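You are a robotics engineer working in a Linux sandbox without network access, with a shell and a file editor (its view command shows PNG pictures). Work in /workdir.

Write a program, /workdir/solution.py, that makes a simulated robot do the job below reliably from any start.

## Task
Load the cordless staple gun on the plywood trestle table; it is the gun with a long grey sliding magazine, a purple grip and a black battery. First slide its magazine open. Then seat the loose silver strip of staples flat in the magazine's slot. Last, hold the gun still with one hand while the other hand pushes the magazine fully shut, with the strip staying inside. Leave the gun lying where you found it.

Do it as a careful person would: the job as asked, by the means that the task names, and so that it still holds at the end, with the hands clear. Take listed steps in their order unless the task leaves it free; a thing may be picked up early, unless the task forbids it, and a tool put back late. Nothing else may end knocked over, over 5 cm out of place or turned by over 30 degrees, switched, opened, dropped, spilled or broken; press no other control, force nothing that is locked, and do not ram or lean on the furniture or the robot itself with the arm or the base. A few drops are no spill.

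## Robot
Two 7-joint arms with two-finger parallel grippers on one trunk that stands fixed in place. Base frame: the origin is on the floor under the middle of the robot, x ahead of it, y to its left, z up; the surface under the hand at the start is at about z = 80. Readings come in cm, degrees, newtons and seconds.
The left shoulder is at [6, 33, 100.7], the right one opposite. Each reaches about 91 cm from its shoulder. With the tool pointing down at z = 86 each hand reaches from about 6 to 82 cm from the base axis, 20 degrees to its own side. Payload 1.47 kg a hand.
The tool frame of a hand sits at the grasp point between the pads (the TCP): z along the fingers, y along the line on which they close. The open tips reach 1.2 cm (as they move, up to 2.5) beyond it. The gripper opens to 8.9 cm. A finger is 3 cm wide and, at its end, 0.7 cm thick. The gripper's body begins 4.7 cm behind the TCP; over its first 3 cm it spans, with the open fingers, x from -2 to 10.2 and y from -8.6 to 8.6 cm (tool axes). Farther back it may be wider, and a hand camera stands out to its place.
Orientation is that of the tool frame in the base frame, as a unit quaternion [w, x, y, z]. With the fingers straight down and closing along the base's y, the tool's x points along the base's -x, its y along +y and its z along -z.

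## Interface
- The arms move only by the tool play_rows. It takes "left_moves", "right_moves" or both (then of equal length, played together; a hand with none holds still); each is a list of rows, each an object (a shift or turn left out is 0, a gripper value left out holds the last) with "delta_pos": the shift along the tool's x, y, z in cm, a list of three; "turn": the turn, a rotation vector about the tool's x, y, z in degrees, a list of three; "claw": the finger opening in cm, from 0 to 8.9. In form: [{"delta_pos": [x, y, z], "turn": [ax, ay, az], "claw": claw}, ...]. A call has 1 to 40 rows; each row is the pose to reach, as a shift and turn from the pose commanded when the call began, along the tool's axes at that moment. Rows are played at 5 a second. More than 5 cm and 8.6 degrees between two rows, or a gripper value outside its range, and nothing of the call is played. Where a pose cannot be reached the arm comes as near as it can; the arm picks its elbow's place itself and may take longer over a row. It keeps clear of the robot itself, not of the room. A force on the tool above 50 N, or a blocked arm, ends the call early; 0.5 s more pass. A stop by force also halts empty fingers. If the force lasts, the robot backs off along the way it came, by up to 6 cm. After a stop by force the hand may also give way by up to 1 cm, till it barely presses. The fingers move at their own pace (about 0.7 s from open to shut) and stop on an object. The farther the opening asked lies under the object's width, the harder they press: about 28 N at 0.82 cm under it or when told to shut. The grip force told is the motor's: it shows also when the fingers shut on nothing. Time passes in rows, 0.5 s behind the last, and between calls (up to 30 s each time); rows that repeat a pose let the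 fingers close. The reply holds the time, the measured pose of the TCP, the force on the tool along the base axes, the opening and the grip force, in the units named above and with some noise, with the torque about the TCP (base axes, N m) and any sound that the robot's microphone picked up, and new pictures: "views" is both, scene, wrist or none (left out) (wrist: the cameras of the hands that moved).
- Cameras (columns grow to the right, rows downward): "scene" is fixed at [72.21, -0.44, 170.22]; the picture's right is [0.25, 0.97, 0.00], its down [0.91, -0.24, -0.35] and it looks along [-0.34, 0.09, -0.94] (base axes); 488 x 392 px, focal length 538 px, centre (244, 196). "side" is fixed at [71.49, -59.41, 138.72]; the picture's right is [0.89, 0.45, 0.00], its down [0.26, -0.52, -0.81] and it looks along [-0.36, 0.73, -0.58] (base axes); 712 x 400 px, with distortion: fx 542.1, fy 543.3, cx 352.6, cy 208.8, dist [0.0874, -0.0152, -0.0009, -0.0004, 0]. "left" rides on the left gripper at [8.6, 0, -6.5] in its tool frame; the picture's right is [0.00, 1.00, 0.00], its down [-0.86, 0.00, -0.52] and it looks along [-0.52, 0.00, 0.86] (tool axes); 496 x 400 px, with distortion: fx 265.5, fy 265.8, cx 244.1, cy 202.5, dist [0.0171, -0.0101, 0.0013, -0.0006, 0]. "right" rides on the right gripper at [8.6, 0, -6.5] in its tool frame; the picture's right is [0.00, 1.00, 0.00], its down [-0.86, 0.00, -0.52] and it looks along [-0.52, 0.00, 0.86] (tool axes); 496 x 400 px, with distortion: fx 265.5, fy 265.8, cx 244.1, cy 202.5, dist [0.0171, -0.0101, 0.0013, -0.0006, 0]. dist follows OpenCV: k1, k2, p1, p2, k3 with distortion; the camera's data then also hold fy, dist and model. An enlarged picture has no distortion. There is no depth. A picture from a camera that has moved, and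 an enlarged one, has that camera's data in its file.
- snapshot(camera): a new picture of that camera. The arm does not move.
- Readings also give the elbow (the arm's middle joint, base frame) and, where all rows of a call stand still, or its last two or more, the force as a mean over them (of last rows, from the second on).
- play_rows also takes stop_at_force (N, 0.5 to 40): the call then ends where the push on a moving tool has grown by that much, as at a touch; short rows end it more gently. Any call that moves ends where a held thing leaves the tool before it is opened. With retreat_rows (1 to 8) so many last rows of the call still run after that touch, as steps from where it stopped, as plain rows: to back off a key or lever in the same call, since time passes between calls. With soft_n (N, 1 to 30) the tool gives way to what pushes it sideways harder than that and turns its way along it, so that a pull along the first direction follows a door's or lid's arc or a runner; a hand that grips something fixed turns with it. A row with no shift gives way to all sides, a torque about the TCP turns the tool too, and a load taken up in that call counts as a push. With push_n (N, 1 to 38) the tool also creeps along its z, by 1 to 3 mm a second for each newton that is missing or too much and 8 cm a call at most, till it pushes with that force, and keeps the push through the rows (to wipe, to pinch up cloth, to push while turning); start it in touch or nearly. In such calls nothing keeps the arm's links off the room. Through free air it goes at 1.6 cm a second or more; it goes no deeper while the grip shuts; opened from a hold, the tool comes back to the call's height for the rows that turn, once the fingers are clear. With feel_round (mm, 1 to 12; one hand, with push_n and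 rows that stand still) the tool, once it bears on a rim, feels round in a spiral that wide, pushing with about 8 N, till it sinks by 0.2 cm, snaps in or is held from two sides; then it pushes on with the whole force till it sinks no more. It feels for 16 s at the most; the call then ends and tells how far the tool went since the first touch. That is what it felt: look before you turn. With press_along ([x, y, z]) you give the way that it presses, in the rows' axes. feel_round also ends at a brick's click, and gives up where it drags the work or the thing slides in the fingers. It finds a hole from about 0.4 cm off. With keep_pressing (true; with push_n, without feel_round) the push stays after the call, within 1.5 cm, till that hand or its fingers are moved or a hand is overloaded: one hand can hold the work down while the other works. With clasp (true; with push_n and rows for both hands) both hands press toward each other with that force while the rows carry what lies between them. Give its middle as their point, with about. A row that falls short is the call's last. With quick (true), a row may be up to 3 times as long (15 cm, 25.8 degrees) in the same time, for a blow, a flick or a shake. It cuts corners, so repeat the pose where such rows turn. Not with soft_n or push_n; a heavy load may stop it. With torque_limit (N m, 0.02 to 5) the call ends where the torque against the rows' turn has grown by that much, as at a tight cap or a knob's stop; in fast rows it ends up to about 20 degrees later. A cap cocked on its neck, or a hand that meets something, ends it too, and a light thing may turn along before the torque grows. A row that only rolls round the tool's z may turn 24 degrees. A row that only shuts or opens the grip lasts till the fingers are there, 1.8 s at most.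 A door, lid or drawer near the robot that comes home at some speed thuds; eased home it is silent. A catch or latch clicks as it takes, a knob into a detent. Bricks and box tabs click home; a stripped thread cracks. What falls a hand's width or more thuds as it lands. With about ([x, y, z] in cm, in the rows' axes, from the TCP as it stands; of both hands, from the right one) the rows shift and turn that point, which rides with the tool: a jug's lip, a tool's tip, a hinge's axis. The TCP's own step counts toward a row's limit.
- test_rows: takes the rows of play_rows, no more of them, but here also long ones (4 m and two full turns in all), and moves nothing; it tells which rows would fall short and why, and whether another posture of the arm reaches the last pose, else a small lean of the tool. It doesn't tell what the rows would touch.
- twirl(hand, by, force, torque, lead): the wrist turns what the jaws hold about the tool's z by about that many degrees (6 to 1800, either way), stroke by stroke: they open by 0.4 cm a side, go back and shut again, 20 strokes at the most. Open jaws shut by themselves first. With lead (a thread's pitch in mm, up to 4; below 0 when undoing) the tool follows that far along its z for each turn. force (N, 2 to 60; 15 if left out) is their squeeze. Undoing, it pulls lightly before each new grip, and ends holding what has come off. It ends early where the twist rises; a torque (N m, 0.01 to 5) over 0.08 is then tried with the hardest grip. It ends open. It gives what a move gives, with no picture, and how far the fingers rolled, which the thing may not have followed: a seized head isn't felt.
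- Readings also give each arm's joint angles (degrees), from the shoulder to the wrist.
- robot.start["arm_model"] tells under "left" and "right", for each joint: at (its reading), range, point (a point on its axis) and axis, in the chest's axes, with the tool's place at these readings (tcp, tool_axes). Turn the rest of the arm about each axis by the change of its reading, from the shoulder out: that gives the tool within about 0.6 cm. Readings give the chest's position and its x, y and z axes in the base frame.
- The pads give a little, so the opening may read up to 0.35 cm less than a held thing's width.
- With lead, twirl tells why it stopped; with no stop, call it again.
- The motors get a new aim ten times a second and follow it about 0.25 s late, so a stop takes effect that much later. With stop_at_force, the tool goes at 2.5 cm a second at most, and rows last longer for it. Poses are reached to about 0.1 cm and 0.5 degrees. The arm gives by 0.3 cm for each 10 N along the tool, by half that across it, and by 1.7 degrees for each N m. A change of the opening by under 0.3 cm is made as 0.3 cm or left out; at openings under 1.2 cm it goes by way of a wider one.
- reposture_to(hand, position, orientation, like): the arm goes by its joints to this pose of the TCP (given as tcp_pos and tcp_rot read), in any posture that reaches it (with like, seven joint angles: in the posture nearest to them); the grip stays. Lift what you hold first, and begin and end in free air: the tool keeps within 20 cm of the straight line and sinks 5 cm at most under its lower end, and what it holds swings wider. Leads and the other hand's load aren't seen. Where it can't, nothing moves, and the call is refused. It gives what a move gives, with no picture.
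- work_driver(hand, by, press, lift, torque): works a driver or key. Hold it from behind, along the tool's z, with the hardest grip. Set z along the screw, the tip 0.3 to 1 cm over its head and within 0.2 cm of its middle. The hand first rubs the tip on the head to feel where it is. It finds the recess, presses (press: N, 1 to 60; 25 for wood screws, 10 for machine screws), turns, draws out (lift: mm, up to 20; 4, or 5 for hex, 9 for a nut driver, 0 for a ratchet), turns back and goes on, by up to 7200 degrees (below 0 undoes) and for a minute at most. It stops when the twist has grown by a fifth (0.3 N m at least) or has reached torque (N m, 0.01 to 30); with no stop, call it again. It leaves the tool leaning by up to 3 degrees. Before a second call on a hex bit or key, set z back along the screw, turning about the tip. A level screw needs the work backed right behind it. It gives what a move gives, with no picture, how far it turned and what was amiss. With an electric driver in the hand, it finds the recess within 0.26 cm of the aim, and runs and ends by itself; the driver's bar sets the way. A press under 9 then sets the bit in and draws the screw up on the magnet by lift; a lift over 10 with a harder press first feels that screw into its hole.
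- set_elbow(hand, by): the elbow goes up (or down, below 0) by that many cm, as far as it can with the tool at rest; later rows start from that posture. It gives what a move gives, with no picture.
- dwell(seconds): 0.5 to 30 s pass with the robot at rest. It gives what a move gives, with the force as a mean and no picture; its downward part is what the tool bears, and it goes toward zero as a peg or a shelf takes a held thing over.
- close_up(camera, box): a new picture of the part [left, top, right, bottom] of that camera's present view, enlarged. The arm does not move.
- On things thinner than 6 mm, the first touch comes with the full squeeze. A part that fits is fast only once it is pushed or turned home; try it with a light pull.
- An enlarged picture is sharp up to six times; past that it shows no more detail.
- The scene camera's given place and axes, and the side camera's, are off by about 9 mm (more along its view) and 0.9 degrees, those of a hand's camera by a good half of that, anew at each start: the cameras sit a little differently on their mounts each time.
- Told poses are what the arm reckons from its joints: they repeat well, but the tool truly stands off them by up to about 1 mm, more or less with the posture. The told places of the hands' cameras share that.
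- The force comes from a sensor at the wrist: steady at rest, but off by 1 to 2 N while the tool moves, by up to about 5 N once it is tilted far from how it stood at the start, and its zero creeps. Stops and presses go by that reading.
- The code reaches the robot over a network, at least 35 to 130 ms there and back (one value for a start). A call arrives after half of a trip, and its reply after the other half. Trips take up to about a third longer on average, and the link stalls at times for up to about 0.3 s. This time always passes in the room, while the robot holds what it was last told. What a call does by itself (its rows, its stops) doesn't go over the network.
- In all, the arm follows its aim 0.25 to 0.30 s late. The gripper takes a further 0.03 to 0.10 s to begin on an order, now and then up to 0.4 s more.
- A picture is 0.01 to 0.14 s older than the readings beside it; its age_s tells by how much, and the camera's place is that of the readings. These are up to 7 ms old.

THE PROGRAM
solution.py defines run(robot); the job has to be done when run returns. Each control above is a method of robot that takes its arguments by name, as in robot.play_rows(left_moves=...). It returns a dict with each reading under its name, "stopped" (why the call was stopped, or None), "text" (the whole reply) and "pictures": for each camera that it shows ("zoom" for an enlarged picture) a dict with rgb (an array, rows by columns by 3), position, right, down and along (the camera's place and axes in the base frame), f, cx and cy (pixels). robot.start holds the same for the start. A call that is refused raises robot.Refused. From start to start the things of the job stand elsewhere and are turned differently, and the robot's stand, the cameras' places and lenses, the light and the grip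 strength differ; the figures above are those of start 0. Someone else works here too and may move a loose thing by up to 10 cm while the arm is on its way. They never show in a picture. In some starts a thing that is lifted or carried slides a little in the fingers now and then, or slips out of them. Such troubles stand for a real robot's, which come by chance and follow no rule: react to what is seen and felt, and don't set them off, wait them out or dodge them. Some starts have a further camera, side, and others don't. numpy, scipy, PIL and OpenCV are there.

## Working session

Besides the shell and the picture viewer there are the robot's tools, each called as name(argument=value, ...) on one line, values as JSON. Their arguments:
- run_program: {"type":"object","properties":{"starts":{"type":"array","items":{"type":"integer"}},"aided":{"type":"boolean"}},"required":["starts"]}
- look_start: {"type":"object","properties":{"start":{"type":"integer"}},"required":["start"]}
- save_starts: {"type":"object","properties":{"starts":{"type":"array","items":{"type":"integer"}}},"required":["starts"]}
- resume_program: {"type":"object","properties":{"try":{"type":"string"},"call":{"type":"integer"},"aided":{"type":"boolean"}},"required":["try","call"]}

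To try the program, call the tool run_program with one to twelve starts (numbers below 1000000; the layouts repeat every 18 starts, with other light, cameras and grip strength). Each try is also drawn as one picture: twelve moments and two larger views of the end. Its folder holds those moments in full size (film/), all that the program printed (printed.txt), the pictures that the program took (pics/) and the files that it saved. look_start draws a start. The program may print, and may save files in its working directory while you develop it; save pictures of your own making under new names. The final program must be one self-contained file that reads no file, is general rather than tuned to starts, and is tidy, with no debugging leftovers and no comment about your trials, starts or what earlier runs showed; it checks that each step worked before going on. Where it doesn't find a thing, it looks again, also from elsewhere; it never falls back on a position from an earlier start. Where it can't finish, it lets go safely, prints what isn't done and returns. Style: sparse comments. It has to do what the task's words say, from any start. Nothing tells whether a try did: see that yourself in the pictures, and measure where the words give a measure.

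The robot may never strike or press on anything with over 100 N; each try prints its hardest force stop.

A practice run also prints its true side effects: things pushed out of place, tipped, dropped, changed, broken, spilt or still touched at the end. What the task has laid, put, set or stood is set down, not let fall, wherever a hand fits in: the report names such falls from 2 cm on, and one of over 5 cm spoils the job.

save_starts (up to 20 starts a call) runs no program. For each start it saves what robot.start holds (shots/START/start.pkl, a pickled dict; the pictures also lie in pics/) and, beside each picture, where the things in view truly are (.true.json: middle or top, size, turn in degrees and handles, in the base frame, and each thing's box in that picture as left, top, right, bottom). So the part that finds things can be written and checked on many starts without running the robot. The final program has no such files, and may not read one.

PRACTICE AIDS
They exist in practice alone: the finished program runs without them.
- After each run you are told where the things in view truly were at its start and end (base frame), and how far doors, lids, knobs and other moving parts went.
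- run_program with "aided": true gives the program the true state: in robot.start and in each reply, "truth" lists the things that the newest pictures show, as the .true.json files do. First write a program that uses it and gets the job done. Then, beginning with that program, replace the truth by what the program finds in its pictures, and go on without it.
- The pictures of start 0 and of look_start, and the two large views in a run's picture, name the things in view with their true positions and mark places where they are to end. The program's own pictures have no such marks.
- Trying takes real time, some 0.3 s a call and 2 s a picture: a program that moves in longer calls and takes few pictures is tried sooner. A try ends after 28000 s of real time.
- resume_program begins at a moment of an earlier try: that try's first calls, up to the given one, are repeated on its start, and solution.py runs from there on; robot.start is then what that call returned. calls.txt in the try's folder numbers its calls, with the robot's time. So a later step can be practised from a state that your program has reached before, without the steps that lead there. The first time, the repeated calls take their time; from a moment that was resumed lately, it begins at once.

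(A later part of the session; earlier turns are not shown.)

run_program(starts=[234013,306014,378015,450016,522017,594000,666123,738457,810791,883129,955463,987654])

```text
start 234013: the program ran to its end; ended at 219 s after 123 calls; force stops 0; side effects: none; picture: runs/043_start234013/film.png
truly, at the start (base frame, cm): staple gun magazine middle [57.9, -5.7, 83.3], slid to 0.0 (shut 0.0, open 11.0); staple strip middle [61.3, 12.8, 80.4], turned -177.0 degrees; staple gun magazine top [57.9, -7.5, 82.5], turned 90.0 degrees; staple gun middle [52.2, -9.6, 82.6], turned -180.0 degrees; staple gun trigger middle [49.0, -12.0, 82.2], slid to -0.0 (shut 0.0, open 0.7); staple gun battery release catch middle [46.1, 4.4, 85.2], turned to -0.0 degrees (shut 0.0, open 10.0); stapler safety nose middle [61.3, -18.2, 82.6], slid to -0.0 (shut 0.0, open 0.8); staple gun battery middle [46.1, 3.4, 82.6], turned -180.0 degrees; seam roller wheel middle [45.0, 33.0, 81.9], turned to 0.0 degrees (shut 0.0, open 360.0); blue underlay piece middle [72.0, -9.0, 81.9], turned 90.0 degrees; plywood subfloor panel middle [72.0, -9.0, 80.9], turned 90.0 degrees
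truly, at the end (base frame, cm): staple gun magazine middle [57.8, -5.9, 83.3], slid to 0.0 (shut 0.0, open 11.0); staple strip middle [57.8, -7.8, 83.1], turned -90.0 degrees; staple gun magazine top [57.8, -7.6, 82.5], turned 91.0 degrees; staple gun middle [52.1, -9.8, 82.6], turned -179.0 degrees; staple gun trigger middle [49.0, -12.2, 82.2], slid to -0.0 (shut 0.0, open 0.7); staple gun battery release catch middle [45.8, 4.2, 85.2], turned to -0.0 degrees (shut 0.0, open 10.0); staple gun battery middle [45.9, 3.2, 82.6], turned -179.0 degrees; stapler safety nose middle [61.3, -18.3, 82.6], slid to -0.0 (shut 0.0, open 0.8); blue underlay piece middle [72.0, -9.0, 81.9], turned 90.0 degrees; plywood subfloor panel middle [72.0, -9.0, 80.9], turned 90.0 degrees; damp pine board middle [88.0, -7.0, 80.9], turned 90.0 degrees
truly, parts that move: staple gun magazine slides from 0 (shut) to 110 (open) mm: 0 at the start, 0 to 110 on the way, 0 at the end; staple gun trigger slides from 0 (shut) to 7 (open) mm: -0 at the start, -0 to -0 on the way, -0 at the end; staple gun battery release catch turns from 0 (shut) to 10 (open) degrees: -0 at the start, -0 to -0 on the way, -0 at the end; stapler safety nose slides from 0 (shut) to 8 (open) mm: -0 at the start, -0 to -0 on the way, -0 at the end; seam roller wheel turns from 0 (shut) to 360 (open) degrees: 0 at the start, 0 to 0 on the way, 0 at the end
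Setback: the strip slipped out of the fingers
Setback: the strip slipped out of the fingers
The gun is loaded and shut.

start 306014: the program ran to its end; ended at 137 s after 79 calls; force stops 0; side effects: none; picture: runs/043_start306014/film.png
truly, at the start (base frame, cm): staple gun magazine middle [52.9, -5.7, 83.3], slid to 0.0 (shut 0.0, open 11.0); staple strip middle [54.1, 26.0, 80.4], turned -15.0 degrees; staple gun magazine top [52.9, -7.5, 82.5], turned 90.0 degrees; staple gun middle [47.2, -9.6, 82.6], turned -180.0 degrees; staple gun trigger middle [44.0, -12.0, 82.2], slid to -0.0 (shut 0.0, open 0.7); stapler safety nose middle [56.3, -18.2, 82.6], slid to -0.0 (shut 0.0, open 0.8); staple gun battery release catch middle [41.1, 4.4, 85.2], turned to -0.0 degrees (shut 0.0, open 10.0); staple gun battery middle [41.1, 3.4, 82.6], turned -180.0 degrees; blue underlay piece middle [67.0, -9.0, 81.9], turned 90.0 degrees; plywood subfloor panel middle [67.0, -9.0, 80.9], turned 90.0 degrees; seam roller wheel middle [40.0, 33.0, 81.9], turned to 0.0 degrees (shut 0.0, open 360.0)
truly, at the end (base frame, cm): staple gun magazine middle [52.8, -5.7, 83.3], slid to 0.0 (shut 0.0, open 11.0); staple strip middle [52.9, -7.5, 83.1], turned -89.0 degrees; staple gun magazine top [52.8, -7.5, 82.5], turned 90.0 degrees; staple gun middle [47.1, -9.7, 82.6], turned -180.0 degrees; staple gun trigger middle [44.0, -12.0, 82.2], slid to -0.0 (shut 0.0, open 0.7); staple gun battery release catch middle [40.9, 4.4, 85.2], turned to -0.0 degrees (shut 0.0, open 10.0); staple gun battery middle [40.9, 3.4, 82.6], turned -180.0 degrees; stapler safety nose middle [56.3, -18.2, 82.6], slid to -0.0 (shut 0.0, open 0.8); blue underlay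 piece middle [67.0, -9.0, 81.9], turned 90.0 degrees; plywood subfloor panel middle [67.0, -9.0, 80.9], turned 90.0 degrees; damp pine board middle [83.0, -7.0, 80.9], turned 90.0 degrees
truly, parts that move: staple gun magazine slides from 0 (shut) to 110 (open) mm: 0 at the start, 0 to 110 on the way, 0 at the end; staple gun trigger slides from 0 (shut) to 7 (open) mm: -0 at the start, -0 to -0 on the way, -0 at the end; stapler safety nose slides from 0 (shut) to 8 (open) mm: -0 at the start, -0 to -0 on the way, -0 at the end; staple gun battery release catch turns from 0 (shut) to 10 (open) degrees: -0 at the start, -0 to -0 on the way, -0 at the end; seam roller wheel turns from 0 (shut) to 360 (open) degrees: 0 at the start, 0 to 0 on the way, 0 at the end
The gun is loaded and shut.

start 378015: the program ran to its end; ended at 153 s after 92 calls; force stops 0; side effects: none; picture: runs/043_start378015/film.png
truly, at the start (base frame, cm): staple gun magazine middle [57.9, -10.7, 83.3], slid to 0.0 (shut 0.0, open 11.0); staple strip middle [43.2, 5.8, 80.4], turned -36.0 degrees; staple gun magazine top [57.9, -12.5, 82.5], turned 90.0 degrees; staple gun middle [52.2, -14.6, 82.6], turned -180.0 degrees; staple gun trigger middle [49.0, -17.0, 82.2], slid to -0.0 (shut 0.0, open 0.7); staple gun battery release catch middle [46.1, -0.6, 85.2], turned to -0.0 degrees (shut 0.0, open 10.0); staple gun battery middle [46.1, -1.6, 82.6], turned -180.0 degrees; stapler safety nose middle [61.3, -23.2, 82.6], slid to -0.0 (shut 0.0, open 0.8); seam roller wheel middle [45.0, 28.0, 81.9], turned to 0.0 degrees (shut 0.0, open 360.0); blue underlay piece middle [72.0, -14.0, 81.9], turned 90.0 degrees; plywood subfloor panel middle [72.0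, -14.0, 80.9], turned 90.0 degrees
truly, at the end (base frame, cm): staple gun magazine middle [57.8, -10.6, 83.3], slid to 0.0 (shut 0.0, open 11.0); staple strip middle [57.7, -12.4, 83.1], turned -89.0 degrees; staple gun magazine top [57.8, -12.3, 82.5], turned 90.0 degrees; staple gun middle [52.1, -14.5, 82.6], turned -180.0 degrees; staple gun trigger middle [48.9, -16.9, 82.2], slid to -0.0 (shut 0.0, open 0.7); staple gun battery release catch middle [45.9, -0.5, 85.2], turned to -0.0 degrees (shut 0.0, open 10.0); staple gun battery middle [45.9, -1.5, 82.6], turned -180.0 degrees; stapler safety nose middle [61.2, -23.1, 82.6], slid to -0.0 (shut 0.0, open 0.8); blue underlay piece middle [72.0, -14.0, 81.9], turned 90.0 degrees; plywood subfloor panel middle [72.0, -14.0, 80.9], turned 90.0 degrees; damp pine board middle [88.0, -12.0, 80.9], turned 90.0 degrees
truly, parts that move: staple gun magazine slides from 0 (shut) to 110 (open) mm: 0 at the start, 0 to 110 on the way, 0 at the end; staple gun trigger slides from 0 (shut) to 7 (open) mm: -0 at the start, -0 to -0 on the way, -0 at the end; staple gun battery release catch turns from 0 (shut) to 10 (open) degrees: -0 at the start, -0 to -0 on the way, -0 at the end; stapler safety nose slides from 0 (shut) to 8 (open) mm: -0 at the start, -0 to -0 on the way, -0 at the end; seam roller wheel turns from 0 (shut) to 360 (open) degrees: 0 at the start, 0 to 0 on the way, 0 at the end
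Setback: the strip is no longer where it was
The gun is loaded and shut.

start 450016: the program ran to its end; ended at 166 s after 98 calls; force stops 0; side effects: none; picture: runs/043_start450016/film.png
truly, at the start (base frame, cm): staple gun magazine middle [52.9, -10.7, 83.3], slid to 0.0 (shut 0.0, open 11.0); staple strip middle [47.9, 14.1, 80.4], turned -166.0 degrees; staple gun magazine top [52.9, -12.5, 82.5], turned 90.0 degrees; staple gun middle [47.2, -14.6, 82.6], turned -180.0 degrees; staple gun trigger middle [44.0, -17.0, 82.2], slid to -0.0 (shut 0.0, open 0.7); stapler safety nose middle [56.3, -23.2, 82.6], slid to -0.0 (shut 0.0, open 0.8); staple gun battery release catch middle [41.1, -0.6, 85.2], turned to -0.0 degrees (shut 0.0, open 10.0); staple gun battery middle [41.1, -1.6, 82.6], turned -180.0 degrees; seam roller wheel middle [40.0, 28.0, 81.9], turned to 0.0 degrees (shut 0.0, open 360.0); blue underlay piece middle [67.0, -14.0, 81.9], turned 90.0 degrees; plywood subfloor panel middle [67.0, -14.0, 80.9], turned 90.0 degrees; seam roller middle [37.9, 41.3, 81.5], turned 90.0 degrees; blistered cork panel middle [55.0, 40.0, 80.7], turned 90.0 degrees
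truly, at the end (base frame, cm): staple gun magazine middle [52.8, -10.8, 83.3], slid to 0.0 (shut 0.0, open 11.0); staple strip middle [52.8, -12.6, 83.1], turned 91.0 degrees; staple gun magazine top [52.8, -12.5, 82.5], turned 91.0 degrees; staple gun middle [47.1, -14.8, 82.6], turned -179.0 degrees; staple gun trigger middle [44.0, -17.2, 82.2], slid to -0.0 (shut 0.0, open 0.7); staple gun battery release catch middle [40.8, -0.9, 85.2], turned to -0.0 degrees (shut 0.0, open 10.0); staple gun battery middle [40.8, -1.9, 82.6], turned -179.0 degrees; stapler safety nose middle [56.4, -23.2, 82.6], slid to -0.0 (shut 0.0, open 0.8); blue underlay piece middle [67.0, -14.0, 81.9], turned 90.0 degrees; plywood subfloor panel middle [67.0, -14.0, 80.9], turned 90.0 degrees
truly, parts that move: staple gun magazine slides from 0 (shut) to 110 (open) mm: 0 at the start, 0 to 110 on the way, 0 at the end; staple gun trigger slides from 0 (shut) to 7 (open) mm: -0 at the start, -0 to -0 on the way, -0 at the end; stapler safety nose slides from 0 (shut) to 8 (open) mm: -0 at the start, -0 to -0 on the way, -0 at the end; staple gun battery release catch turns from 0 (shut) to 10 (open) degrees: -0 at the start, -0 to -0 on the way, -0 at the end; seam roller wheel turns from 0 (shut) to 360 (open) degrees: 0 at the start, 0 to 0 on the way, 0 at the end
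Setback: the strip slipped out of the fingers
The gun is loaded and shut.

start 522017: the program ran to its end; ended at 148 s after 83 calls; force stops 0; side effects: none; picture: runs/043_start522017/film.png
truly, at the start (base frame, cm): staple gun magazine middle [52.9, -5.7, 83.3], slid to 0.0 (shut 0.0, open 11.0); staple strip middle [52.2, 23.1, 80.4], turned 31.0 degrees; staple gun magazine top [52.9, -7.5, 82.5], turned 90.0 degrees; staple gun middle [47.2, -9.6, 82.6], turned -180.0 degrees; staple gun trigger middle [44.0, -12.0, 82.2], slid to -0.0 (shut 0.0, open 0.7); stapler safety nose middle [56.3, -18.2, 82.6], slid to -0.0 (shut 0.0, open 0.8); staple gun battery release catch middle [41.1, 4.4, 85.2], turned to -0.0 degrees (shut 0.0, open 10.0); seam roller wheel middle [40.0, 33.0, 81.9], turned to 0.0 degrees (shut 0.0, open 360.0); staple gun battery middle [41.1, 3.4, 82.6], turned -180.0 degrees; blue underlay piece middle [67.0, -9.0, 81.9], turned 90.0 degrees; plywood subfloor panel middle [67.0, -9.0, 80.9], turned 90.0 degrees; seam roller middle [37.9, 46.3, 81.5], turned 90.0 degrees; blistered cork panel middle [55.0, 45.0, 80.7], turned 90.0 degrees
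truly, at the end (base frame, cm): staple gun magazine middle [52.8, -6.1, 83.3], slid to 0.0 (shut 0.0, open 11.0); staple strip middle [52.8, -7.9, 83.1], turned 90.0 degrees; staple gun magazine top [52.8, -7.9, 82.5], turned 91.0 degrees; staple gun middle [47.1, -10.1, 82.6], turned -179.0 degrees; staple gun trigger middle [43.9, -12.5, 82.2], slid to -0.0 (shut 0.0, open 0.7); staple gun battery release catch middle [40.9, 3.9, 85.2], turned to -0.0 degrees (shut 0.0, open 10.0); staple gun battery middle [40.9, 2.9, 82.6], turned -179.0 degrees; stapler safety nose middle [56.2, -18.6, 82.6], slid to -0.0 (shut 0.0, open 0.8); blue underlay piece middle [67.0, -9.0, 81.9], turned 90.0 degrees; plywood subfloor panel middle [67.0, -9.0, 80.9], turned 90.0 degrees; damp pine board middle [83.0, -7.0, 80.9], turned 90.0 degrees
truly, parts that move: staple gun magazine slides from 0 (shut) to 110 (open) mm: 0 at the start, 0 to 110 on the way, 0 at the end; staple gun trigger slides from 0 (shut) to 7 (open) mm: -0 at the start, -0 to -0 on the way, -0 at the end; stapler safety nose slides from 0 (shut) to 8 (open) mm: -0 at the start, -0 to -0 on the way, -0 at the end; staple gun battery release catch turns from 0 (shut) to 10 (open) degrees: -0 at the start, -0 to -0 on the way, -0 at the end; seam roller wheel turns from 0 (shut) to 360 (open) degrees: 0 at the start, 0 to 0 on the way, 0 at the end
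The gun is loaded and shut.

start 594000: the program ran to its end; ended at 168 s after 94 calls; force stops 0; side effects: none; picture: runs/043_start594000/film.png
truly, at the start (base frame, cm): staple gun magazine middle [52.9, -5.7, 83.3], slid to 0.0 (shut 0.0, open 11.0); staple strip middle [62.7, 20.3, 80.4], turned 5.0 degrees; staple gun magazine top [52.9, -7.5, 82.5], turned 90.0 degrees; staple gun middle [47.2, -9.6, 82.6], turned -180.0 degrees; staple gun battery release catch middle [41.1, 4.4, 85.2], turned to -0.0 degrees (shut 0.0, open 10.0); staple gun trigger middle [44.0, -12.0, 82.2], slid to -0.0 (shut 0.0, open 0.7); staple gun battery middle [41.1, 3.4, 82.6], turned -180.0 degrees; seam roller wheel middle [40.0, 33.0, 81.9], turned to 0.0 degrees (shut 0.0, open 360.0); stapler safety nose middle [56.3, -18.2, 82.6], slid to -0.0 (shut 0.0, open 0.8); blue underlay piece middle [67.0, -9.0, 81.9], turned 90.0 degrees; blistered cork panel middle [55.0, 45.0, 80.7], turned 90.0 degrees; plywood subfloor panel middle [67.0, -9.0, 80.9], turned 90.0 degrees; seam roller middle [37.9, 46.3, 81.5], turned 90.0 degrees; bare baseboard piece middle [72.9, 40.0, 80.6], turned 90.0 degrees
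truly, at the end (base frame, cm): staple gun magazine middle [52.8, -5.6, 83.3], slid to 0.0 (shut 0.0, open 11.0); staple strip middle [52.8, -7.4, 83.1], turned -89.0 degrees; staple gun magazine top [52.8, -7.3, 82.5], turned 91.0 degrees; staple gun middle [47.1, -9.6, 82.6], turned -179.0 degrees; staple gun trigger middle [43.9, -11.9, 82.2], slid to -0.0 (shut 0.0, open 0.7); staple gun battery release catch middle [40.8, 4.4, 85.2], turned to -0.0 degrees (shut 0.0, open 10.0); staple gun battery middle [40.8, 3.4, 82.6], turned -179.0 degrees; stapler safety nose middle [56.3, -18.0, 82.6], slid to -0.0 (shut 0.0, open 0.8); blue underlay piece middle [67.0, -9.0, 81.9], turned 90.0 degrees; plywood subfloor panel middle [67.0, -9.0, 80.9], turned 90.0 degrees; damp pine board middle [83.0, -7.0, 80.9], turned 90.0 degrees
truly, parts that move: staple gun magazine slides from 0 (shut) to 110 (open) mm: 0 at the start, 0 to 110 on the way, 0 at the end; staple gun battery release catch turns from 0 (shut) to 10 (open) degrees: -0 at the start, -0 to -0 on the way, -0 at the end; staple gun trigger slides from 0 (shut) to 7 (open) mm: -0 at the start, -0 to -0 on the way, -0 at the end; seam roller wheel turns from 0 (shut) to 360 (open) degrees: 0 at the start, 0 to 0 on the way, 0 at the end; stapler safety nose slides from 0 (shut) to 8 (open) mm: -0 at the start, -0 to -0 on the way, -0 at the end; glue gun battery release catch turns from 0 (shut) to 10 (open) degrees: -0 at the start, -0 to -0 on the way, -0 at the end
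Setback: the strip is no longer where it was
The gun is loaded and shut.

start 666123: the program ran to its end; ended at 136 s after 79 calls; force stops 0; side effects: none; picture: runs/043_start666123/film.png
truly, at the start (base frame, cm): staple gun magazine middle [57.9, -10.7, 83.3], slid to 0.0 (shut 0.0, open 11.0); staple strip middle [43.2, 5.8, 80.4], turned -36.0 degrees; staple gun magazine top [57.9, -12.5, 82.5], turned 90.0 degrees; staple gun middle [52.2, -14.6, 82.6], turned -180.0 degrees; staple gun trigger middle [49.0, -17.0, 82.2], slid to -0.0 (shut 0.0, open 0.7); staple gun battery release catch middle [46.1, -0.6, 85.2], turned to -0.0 degrees (shut 0.0, open 10.0); staple gun battery middle [46.1, -1.6, 82.6], turned -180.0 degrees; seam roller wheel middle [45.0, 28.0, 81.9], turned to 0.0 degrees (shut 0.0, open 360.0); stapler safety nose middle [61.3, -23.2, 82.6], slid to -0.0 (shut 0.0, open 0.8); blue underlay piece middle [72.0, -14.0, 81.9], turned 90.0 degrees; plywood subfloor panel middle [72.0, -14.0, 80.9], turned 90.0 degrees; seam roller middle [42.9, 41.3, 81.5], turned 90.0 degrees
truly, at the end (base frame, cm): staple gun magazine middle [57.8, -10.6, 83.3], slid to 0.0 (shut 0.0, open 11.0); staple strip middle [57.8, -12.4, 83.1], turned -89.0 degrees; staple gun magazine top [57.8, -12.3, 82.5], turned 91.0 degrees; staple gun middle [52.0, -14.6, 82.6], turned -179.0 degrees; staple gun trigger middle [48.9, -16.9, 82.2], slid to -0.0 (shut 0.0, open 0.7); staple gun battery release catch middle [45.9, -0.5, 85.2], turned to -0.0 degrees (shut 0.0, open 10.0); staple gun battery middle [45.9, -1.5, 82.6], turned -179.0 degrees; stapler safety nose middle [61.2, -23.1, 82.6], slid to -0.0 (shut 0.0,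 open 0.8); blue underlay piece middle [72.0, -14.0, 81.9], turned 90.0 degrees; plywood subfloor panel middle [72.0, -14.0, 80.9], turned 90.0 degrees; damp pine board middle [88.0, -12.0, 80.9], turned 90.0 degrees
truly, parts that move: staple gun magazine slides from 0 (shut) to 110 (open) mm: 0 at the start, 0 to 110 on the way, 0 at the end; staple gun trigger slides from 0 (shut) to 7 (open) mm: -0 at the start, -0 to -0 on the way, -0 at the end; staple gun battery release catch turns from 0 (shut) to 10 (open) degrees: -0 at the start, -0 to -0 on the way, -0 at the end; seam roller wheel turns from 0 (shut) to 360 (open) degrees: 0 at the start, 0 to 0 on the way, 0 at the end; stapler safety nose slides from 0 (shut) to 8 (open) mm: -0 at the start, -0 to -0 on the way, -0 at the end
The gun is loaded and shut.

start 738457: the program ran to its end; ended at 154 s after 92 calls; force stops 0; side effects: none; picture: runs/043_start738457/film.png
truly, at the start (base frame, cm): staple gun magazine middle [52.9, -15.7, 83.3], slid to 0.0 (shut 0.0, open 11.0); staple strip middle [37.1, 15.7, 80.4], turned 165.0 degrees; staple gun magazine top [52.9, -17.5, 82.5], turned 90.0 degrees; staple gun middle [47.1, -19.7, 82.6], turned 180.0 degrees; staple gun battery release catch middle [41.1, -5.6, 85.2], turned to -0.0 degrees (shut 0.0, open 10.0); seam roller wheel middle [40.0, 23.0, 81.9], turned to 0.0 degrees (shut 0.0, open 360.0); staple gun trigger middle [44.0, -22.0, 82.2], slid to -0.0 (shut 0.0, open 0.7); staple gun battery middle [41.1, -6.6, 82.6], turned 180.0 degrees; stapler safety nose middle [56.2, -28.3, 82.6], slid to -0.0 (shut 0.0, open 0.8); seam roller middle [37.9, 36.3, 81.5], turned 90.0 degrees; blistered cork panel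 middle [55.0, 35.0, 80.7], turned 90.0 degrees; blue underlay piece middle [67.0, -19.0, 81.9], turned 90.0 degrees; plywood subfloor panel middle [67.0, -19.0, 80.9], turned 90.0 degrees
truly, at the end (base frame, cm): staple gun magazine middle [52.9, -16.0, 83.3], slid to 0.0 (shut 0.0, open 11.0); staple strip middle [52.9, -17.6, 83.1], turned 90.0 degrees; staple gun magazine top [52.9, -17.7, 82.5], turned 90.0 degrees; staple gun middle [47.1, -19.9, 82.6], turned 180.0 degrees; staple gun trigger middle [44.0, -22.2, 82.2], slid to -0.0 (shut 0.0, open 0.7); staple gun battery release catch middle [41.1, -5.8, 85.2], turned to -0.0 degrees (shut 0.0, open 10.0); staple gun battery middle [41.1, -6.8, 82.6], turned 180.0 degrees; stapler safety nose middle [56.2, -28.5, 82.6], slid to -0.0 (shut 0.0, open 0.8); blue underlay piece middle [67.0, -19.0, 81.9], turned 90.0 degrees; plywood subfloor panel middle [67.0, -19.0, 80.9], turned 90.0 degrees; damp pine board middle [83.0, -17.0, 80.9], turned 90.0 degrees
truly, parts that move: staple gun magazine slides from 0 (shut) to 110 (open) mm: 0 at the start, 0 to 110 on the way, 0 at the end; staple gun battery release catch turns from 0 (shut) to 10 (open) degrees: -0 at the start, -0 to -0 on the way, -0 at the end; seam roller wheel turns from 0 (shut) to 360 (open) degrees: 0 at the start, 0 to 0 on the way, 0 at the end; staple gun trigger slides from 0 (shut) to 7 (open) mm: -0 at the start, -0 to -0 on the way, -0 at the end; stapler safety nose slides from 0 (shut) to 8 (open) mm: -0 at the start, -0 to -0 on the way, -0 at the end
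Setback: the strip is no longer where it was
The gun is loaded and shut.

start 810791: the program ran to its end; ended at 167 s after 97 calls; force stops 0; side effects: none; picture: runs/043_start810791/film.png
truly, at the start (base frame, cm): staple gun magazine middle [52.9, -5.7, 83.3], slid to 0.0 (shut 0.0, open 11.0); staple strip middle [52.2, 23.1, 80.4], turned 31.0 degrees; staple gun magazine top [52.9, -7.5, 82.5], turned 90.0 degrees; staple gun middle [47.2, -9.6, 82.6], turned -180.0 degrees; staple gun battery release catch middle [41.1, 4.4, 85.2], turned to -0.0 degrees (shut 0.0, open 10.0); staple gun trigger middle [44.0, -12.0, 82.2], slid to -0.0 (shut 0.0, open 0.7); seam roller wheel middle [40.0, 33.0, 81.9], turned to 0.0 degrees (shut 0.0, open 360.0); staple gun battery middle [41.1, 3.4, 82.6], turned -180.0 degrees; stapler safety nose middle [56.3, -18.2, 82.6], slid to -0.0 (shut 0.0, open 0.8); blistered cork panel middle [55.0, 45.0, 80.7], turned 90.0 degrees; seam roller middle [37.9, 46.3, 81.5], turned 90.0 degrees; blue underlay piece middle [67.0, -9.0, 81.9], turned 90.0 degrees; plywood subfloor panel middle [67.0, -9.0, 80.9], turned 90.0 degrees; bare baseboard piece middle [72.9, 40.0, 80.6], turned 90.0 degrees
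truly, at the end (base frame, cm): staple gun magazine middle [52.9, -6.0, 83.3], slid to 0.0 (shut 0.0, open 11.0); staple strip middle [52.9, -7.8, 83.1], turned 90.0 degrees; staple gun magazine top [52.9, -7.7, 82.5], turned 90.0 degrees; staple gun middle [47.2, -9.9, 82.6], turned 180.0 degrees; staple gun trigger middle [44.0, -12.2, 82.2], slid to -0.0 (shut 0.0, open 0.7); staple gun battery release catch middle [41.1, 4.2, 85.2], turned to -0.0 degrees (shut 0.0, open 10.0); staple gun battery middle [41.1, 3.2, 82.6], turned 180.0 degrees; stapler safety nose middle [56.3, -18.5, 82.6], slid to -0.0 (shut 0.0, open 0.8); blue underlay piece middle [67.0, -9.0, 81.9], turned 90.0 degrees; plywood subfloor panel middle [67.0, -9.0, 80.9], turned 90.0 degrees; damp pine board middle [83.0, -7.0, 80.9], turned 90.0 degrees
truly, parts that move: staple gun magazine slides from 0 (shut) to 110 (open) mm: 0 at the start, 0 to 110 on the way, 0 at the end; staple gun battery release catch turns from 0 (shut) to 10 (open) degrees: -0 at the start, -0 to -0 on the way, -0 at the end; staple gun trigger slides from 0 (shut) to 7 (open) mm: -0 at the start, -0 to -0 on the way, -0 at the end; seam roller wheel turns from 0 (shut) to 360 (open) degrees: 0 at the start, 0 to 0 on the way, 0 at the end; stapler safety nose slides from 0 (shut) to 8 (open) mm: -0 at the start, -0 to -0 on the way, -0 at the end
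Setback: the strip is no longer where it was
The gun is loaded and shut.

start 883129: the program ran to its end; ended at 149 s after 83 calls; force stops 0; side effects: none; picture: runs/043_start883129/film.png
truly, at the start (base frame, cm): staple gun magazine middle [57.9, -5.7, 83.3], slid to 0.0 (shut 0.0, open 11.0); staple strip middle [61.3, 12.8, 80.4], turned -177.0 degrees; staple gun magazine top [57.9, -7.5, 82.5], turned 90.0 degrees; staple gun middle [52.2, -9.6, 82.6], turned -180.0 degrees; staple gun battery release catch middle [46.1, 4.4, 85.2], turned to -0.0 degrees (shut 0.0, open 10.0); staple gun trigger middle [49.0, -12.0, 82.2], slid to -0.0 (shut 0.0, open 0.7); staple gun battery middle [46.1, 3.4, 82.6], turned -180.0 degrees; seam roller wheel middle [45.0, 33.0, 81.9], turned to 0.0 degrees (shut 0.0, open 360.0); stapler safety nose middle [61.3, -18.2, 82.6], slid to -0.0 (shut 0.0, open 0.8); blue underlay piece middle [72.0, -9.0, 81.9], turned 90.0 degrees; plywood subfloor panel middle [72.0, -9.0, 80.9], turned 90.0 degrees
truly, at the end (base frame, cm): staple gun magazine middle [57.8, -5.9, 83.3], slid to 0.0 (shut 0.0, open 11.0); staple strip middle [57.8, -8.0, 83.1], turned -90.0 degrees; staple gun magazine top [57.8, -7.7, 82.5], turned 90.0 degrees; staple gun middle [52.1, -9.9, 82.6], turned -180.0 degrees; staple gun trigger middle [48.9, -12.2, 82.2], slid to -0.0 (shut 0.0, open 0.7); staple gun battery release catch middle [46.0, 4.2, 85.2], turned to -0.0 degrees (shut 0.0, open 10.0); staple gun battery middle [46.0, 3.2, 82.6], turned -180.0 degrees; stapler safety nose middle [61.2, -18.4, 82.6], slid to -0.0 (shut 0.0, open 0.8); blue underlay piece middle [72.0, -9.0, 81.9], turned 90.0 degrees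; plywood subfloor panel middle [72.0, -9.0, 80.9], turned 90.0 degrees; damp pine board middle [88.0, -7.0, 80.9], turned 90.0 degrees
truly, parts that move: staple gun magazine slides from 0 (shut) to 110 (open) mm: 0 at the start, 0 to 110 on the way, 0 at the end; staple gun battery release catch turns from 0 (shut) to 10 (open) degrees: -0 at the start, -0 to -0 on the way, -0 at the end; staple gun trigger slides from 0 (shut) to 7 (open) mm: -0 at the start, -0 to -0 on the way, -0 at the end; seam roller wheel turns from 0 (shut) to 360 (open) degrees: 0 at the start, 0 to 0 on the way, 0 at the end; stapler safety nose slides from 0 (shut) to 8 (open) mm: -0 at the start, -0 to -0 on the way, -0 at the end
The gun is loaded and shut.

start 955463: the program ran to its end; ended at 148 s after 82 calls; force stops 0; side effects: none; picture: runs/043_start955463/film.png
truly, at the start (base frame, cm): staple gun magazine middle [57.9, -10.7, 83.3], slid to 0.0 (shut 0.0, open 11.0); staple strip middle [51.8, 12.2, 80.4], turned 79.0 degrees; staple gun magazine top [57.9, -12.5, 82.5], turned 90.0 degrees; staple gun middle [52.2, -14.6, 82.6], turned -180.0 degrees; staple gun trigger middle [49.0, -17.0, 82.2], slid to -0.0 (shut 0.0, open 0.7); staple gun battery release catch middle [46.1, -0.6, 85.2], turned to -0.0 degrees (shut 0.0, open 10.0); staple gun battery middle [46.1, -1.6, 82.6], turned -180.0 degrees; stapler safety nose middle [61.3, -23.2, 82.6], slid to -0.0 (shut 0.0, open 0.8); seam roller wheel middle [45.0, 28.0, 81.9], turned to 0.0 degrees (shut 0.0, open 360.0); blue underlay piece middle [72.0, -14.0, 81.9], turned 90.0 degrees; plywood subfloor panel middle [72.0, -14.0, 80.9], turned 90.0 degrees
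truly, at the end (base frame, cm): staple gun magazine middle [57.7, -11.0, 83.3], slid to 0.0 (shut 0.0, open 11.0); staple strip middle [57.8, -13.0, 83.1], turned 90.0 degrees; staple gun magazine top [57.7, -12.7, 82.5], turned 91.0 degrees; staple gun middle [52.0, -14.9, 82.6], turned -179.0 degrees; staple gun trigger middle [48.9, -17.3, 82.2], slid to -0.0 (shut 0.0, open 0.7); staple gun battery release catch middle [45.8, -0.9, 85.2], turned to -0.0 degrees (shut 0.0, open 10.0); staple gun battery middle [45.8, -1.9, 82.6], turned -179.0 degrees; stapler safety nose middle [61.2, -23.4, 82.6], slid to -0.0 (shut 0.0, open 0.8); blue underlay piece middle [72.0, -14.0, 81.9], turned 90.0 degrees; plywood subfloor panel middle [72.0, -14.0, 80.9], turned 90.0 degrees; damp pine board middle [88.0, -12.0, 80.9], turned 90.0 degrees
truly, parts that move: staple gun magazine slides from 0 (shut) to 110 (open) mm: 0 at the start, 0 to 110 on the way, 0 at the end; staple gun trigger slides from 0 (shut) to 7 (open) mm: -0 at the start, -0 to -0 on the way, -0 at the end; staple gun battery release catch turns from 0 (shut) to 10 (open) degrees: -0 at the start, -0 to -0 on the way, -0 at the end; stapler safety nose slides from 0 (shut) to 8 (open) mm: -0 at the start, -0 to -0 on the way, -0 at the end; seam roller wheel turns from 0 (shut) to 360 (open) degrees: 0 at the start, 0 to 0 on the way, 0 at the end
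The gun is loaded and shut.

start 987654: the program ran to its end; ended at 134 s after 79 calls; force stops 0; side effects: none; picture: runs/043_start987654/film.png
truly, at the start (base frame, cm): staple gun magazine middle [47.9, -10.7, 83.3], slid to 0.0 (shut 0.0, open 11.0); staple strip middle [43.4, 9.6, 80.4], turned 164.0 degrees; staple gun magazine top [47.9, -12.5, 82.5], turned 90.0 degrees; staple gun middle [42.1, -14.7, 82.6], turned 180.0 degrees; staple gun battery release catch middle [36.1, -0.6, 85.2], turned to -0.0 degrees (shut 0.0, open 10.0); seam roller wheel middle [35.0, 28.0, 81.9], turned to 0.0 degrees (shut 0.0, open 360.0); staple gun battery middle [36.1, -1.6, 82.6], turned 180.0 degrees; staple gun trigger middle [39.0, -17.0, 82.2], slid to -0.0 (shut 0.0, open 0.7); stapler safety nose middle [51.2, -23.3, 82.6], slid to -0.0 (shut 0.0, open 0.8); blistered cork panel middle [50.0, 40.0, 80.7], turned 90.0 degrees; seam roller middle [32.9, 41.3, 81.5], turned 90.0 degrees; bare baseboard piece middle [67.9, 35.0, 80.6], turned 90.0 degrees; blue underlay piece middle [62.0, -14.0, 81.9], turned 90.0 degrees; plywood subfloor panel middle [62.0, -14.0, 80.9], turned 90.0 degrees
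truly, at the end (base frame, cm): staple gun magazine middle [47.8, -10.9, 83.3], slid to 0.0 (shut 0.0, open 11.0); staple strip middle [47.8, -12.7, 83.1], turned 90.0 degrees; staple gun magazine top [47.8, -12.6, 82.5], turned 90.0 degrees; staple gun middle [42.1, -14.8, 82.6], turned -180.0 degrees; staple gun trigger middle [39.0, -17.2, 82.2], slid to -0.0 (shut 0.0, open 0.7); staple gun battery release catch middle [36.0, -0.8, 85.2], turned to -0.0 degrees (shut 0.0, open 10.0); staple gun battery middle [36.0, -1.8, 82.6], turned -180.0 degrees; stapler safety nose middle [51.3, -23.4, 82.6], slid to -0.0 (shut 0.0, open 0.8); blue underlay piece middle [62.0, -14.0, 81.9], turned 90.0 degrees; plywood subfloor panel middle [62.0, -14.0, 80.9], turned 90.0 degrees; damp pine board middle [78.0, -12.0, 80.9], turned 90.0 degrees
truly, parts that move: staple gun magazine slides from 0 (shut) to 110 (open) mm: 0 at the start, 0 to 110 on the way, 0 at the end; staple gun battery release catch turns from 0 (shut) to 10 (open) degrees: -0 at the start, -0 to -0 on the way, -0 at the end; seam roller wheel turns from 0 (shut) to 360 (open) degrees: 0 at the start, 0 to 0 on the way, 0 at the end; staple gun trigger slides from 0 (shut) to 7 (open) mm: -0 at the start, -0 to -0 on the way, -0 at the end; stapler safety nose slides from 0 (shut) to 8 (open) mm: -0 at the start, -0 to -0 on the way, -0 at the end
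The gun is loaded and shut.
```

View /workdir/runs/043_start234013/film.png

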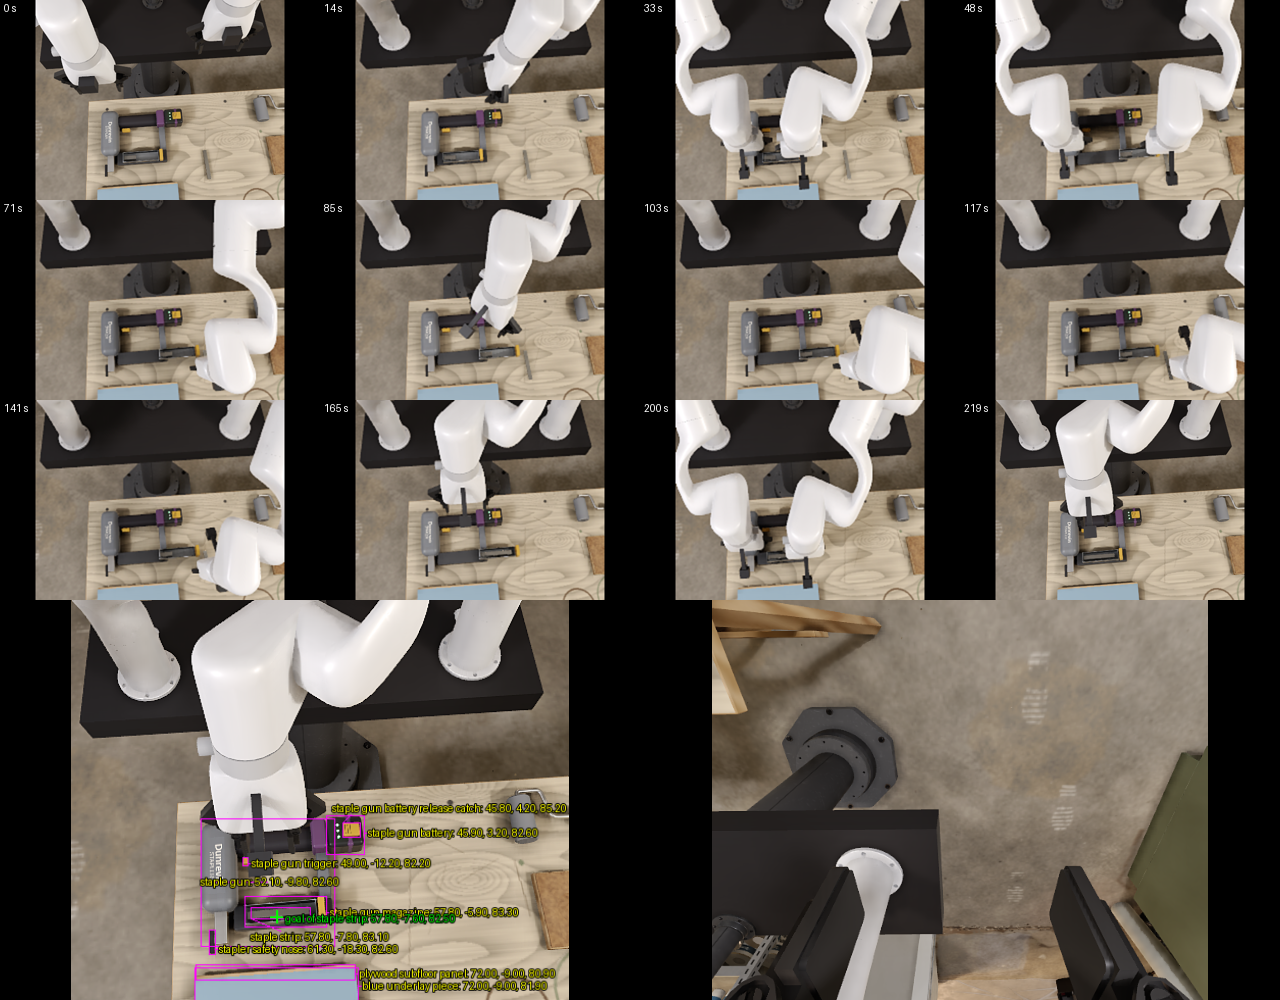

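```bash
cd /workdir && cmp solution.py runs/043_start987654/solution.py && cmp solution.py runs/042_start50401/solution.py && echo identical; grep -n "^import\|^from\|open(\|truth\|pickle\|print(" solution.py; awk 'length>120' solution.py | wc -l; grep -H Setback runs/04[23]_*/printed.txt | sed 's/runs.//; s/.printed.txt//'; grep -l "loaded and shut" runs/04[23]_*/printed.txt | wc -l
```

```text
identical
6:from collections import namedtuple
7:from contextlib import suppress
9:import cv2
10:import numpy as np
11:from scipy.ndimage import maximum_filter1d
12:from scipy.optimize import least_squares
13:from scipy.spatial.transform import Rotation
1089:            print("The gun is loaded and shut.")
1092:            print("Setback:", error)
1096:        print("Not done:", job.undone())
0
042_start82804:Setback: the strip is no longer where it was
043_start234013:Setback: the strip slipped out of the fingers
043_start234013:Setback: the strip slipped out of the fingers
043_start378015:Setback: the strip is no longer where it was
043_start450016:Setback: the strip slipped out of the fingers
043_start594000:Setback: the strip is no longer where it was
043_start738457:Setback: the strip is no longer where it was
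043_start810791:Setback: the strip is no longer where it was
24
```

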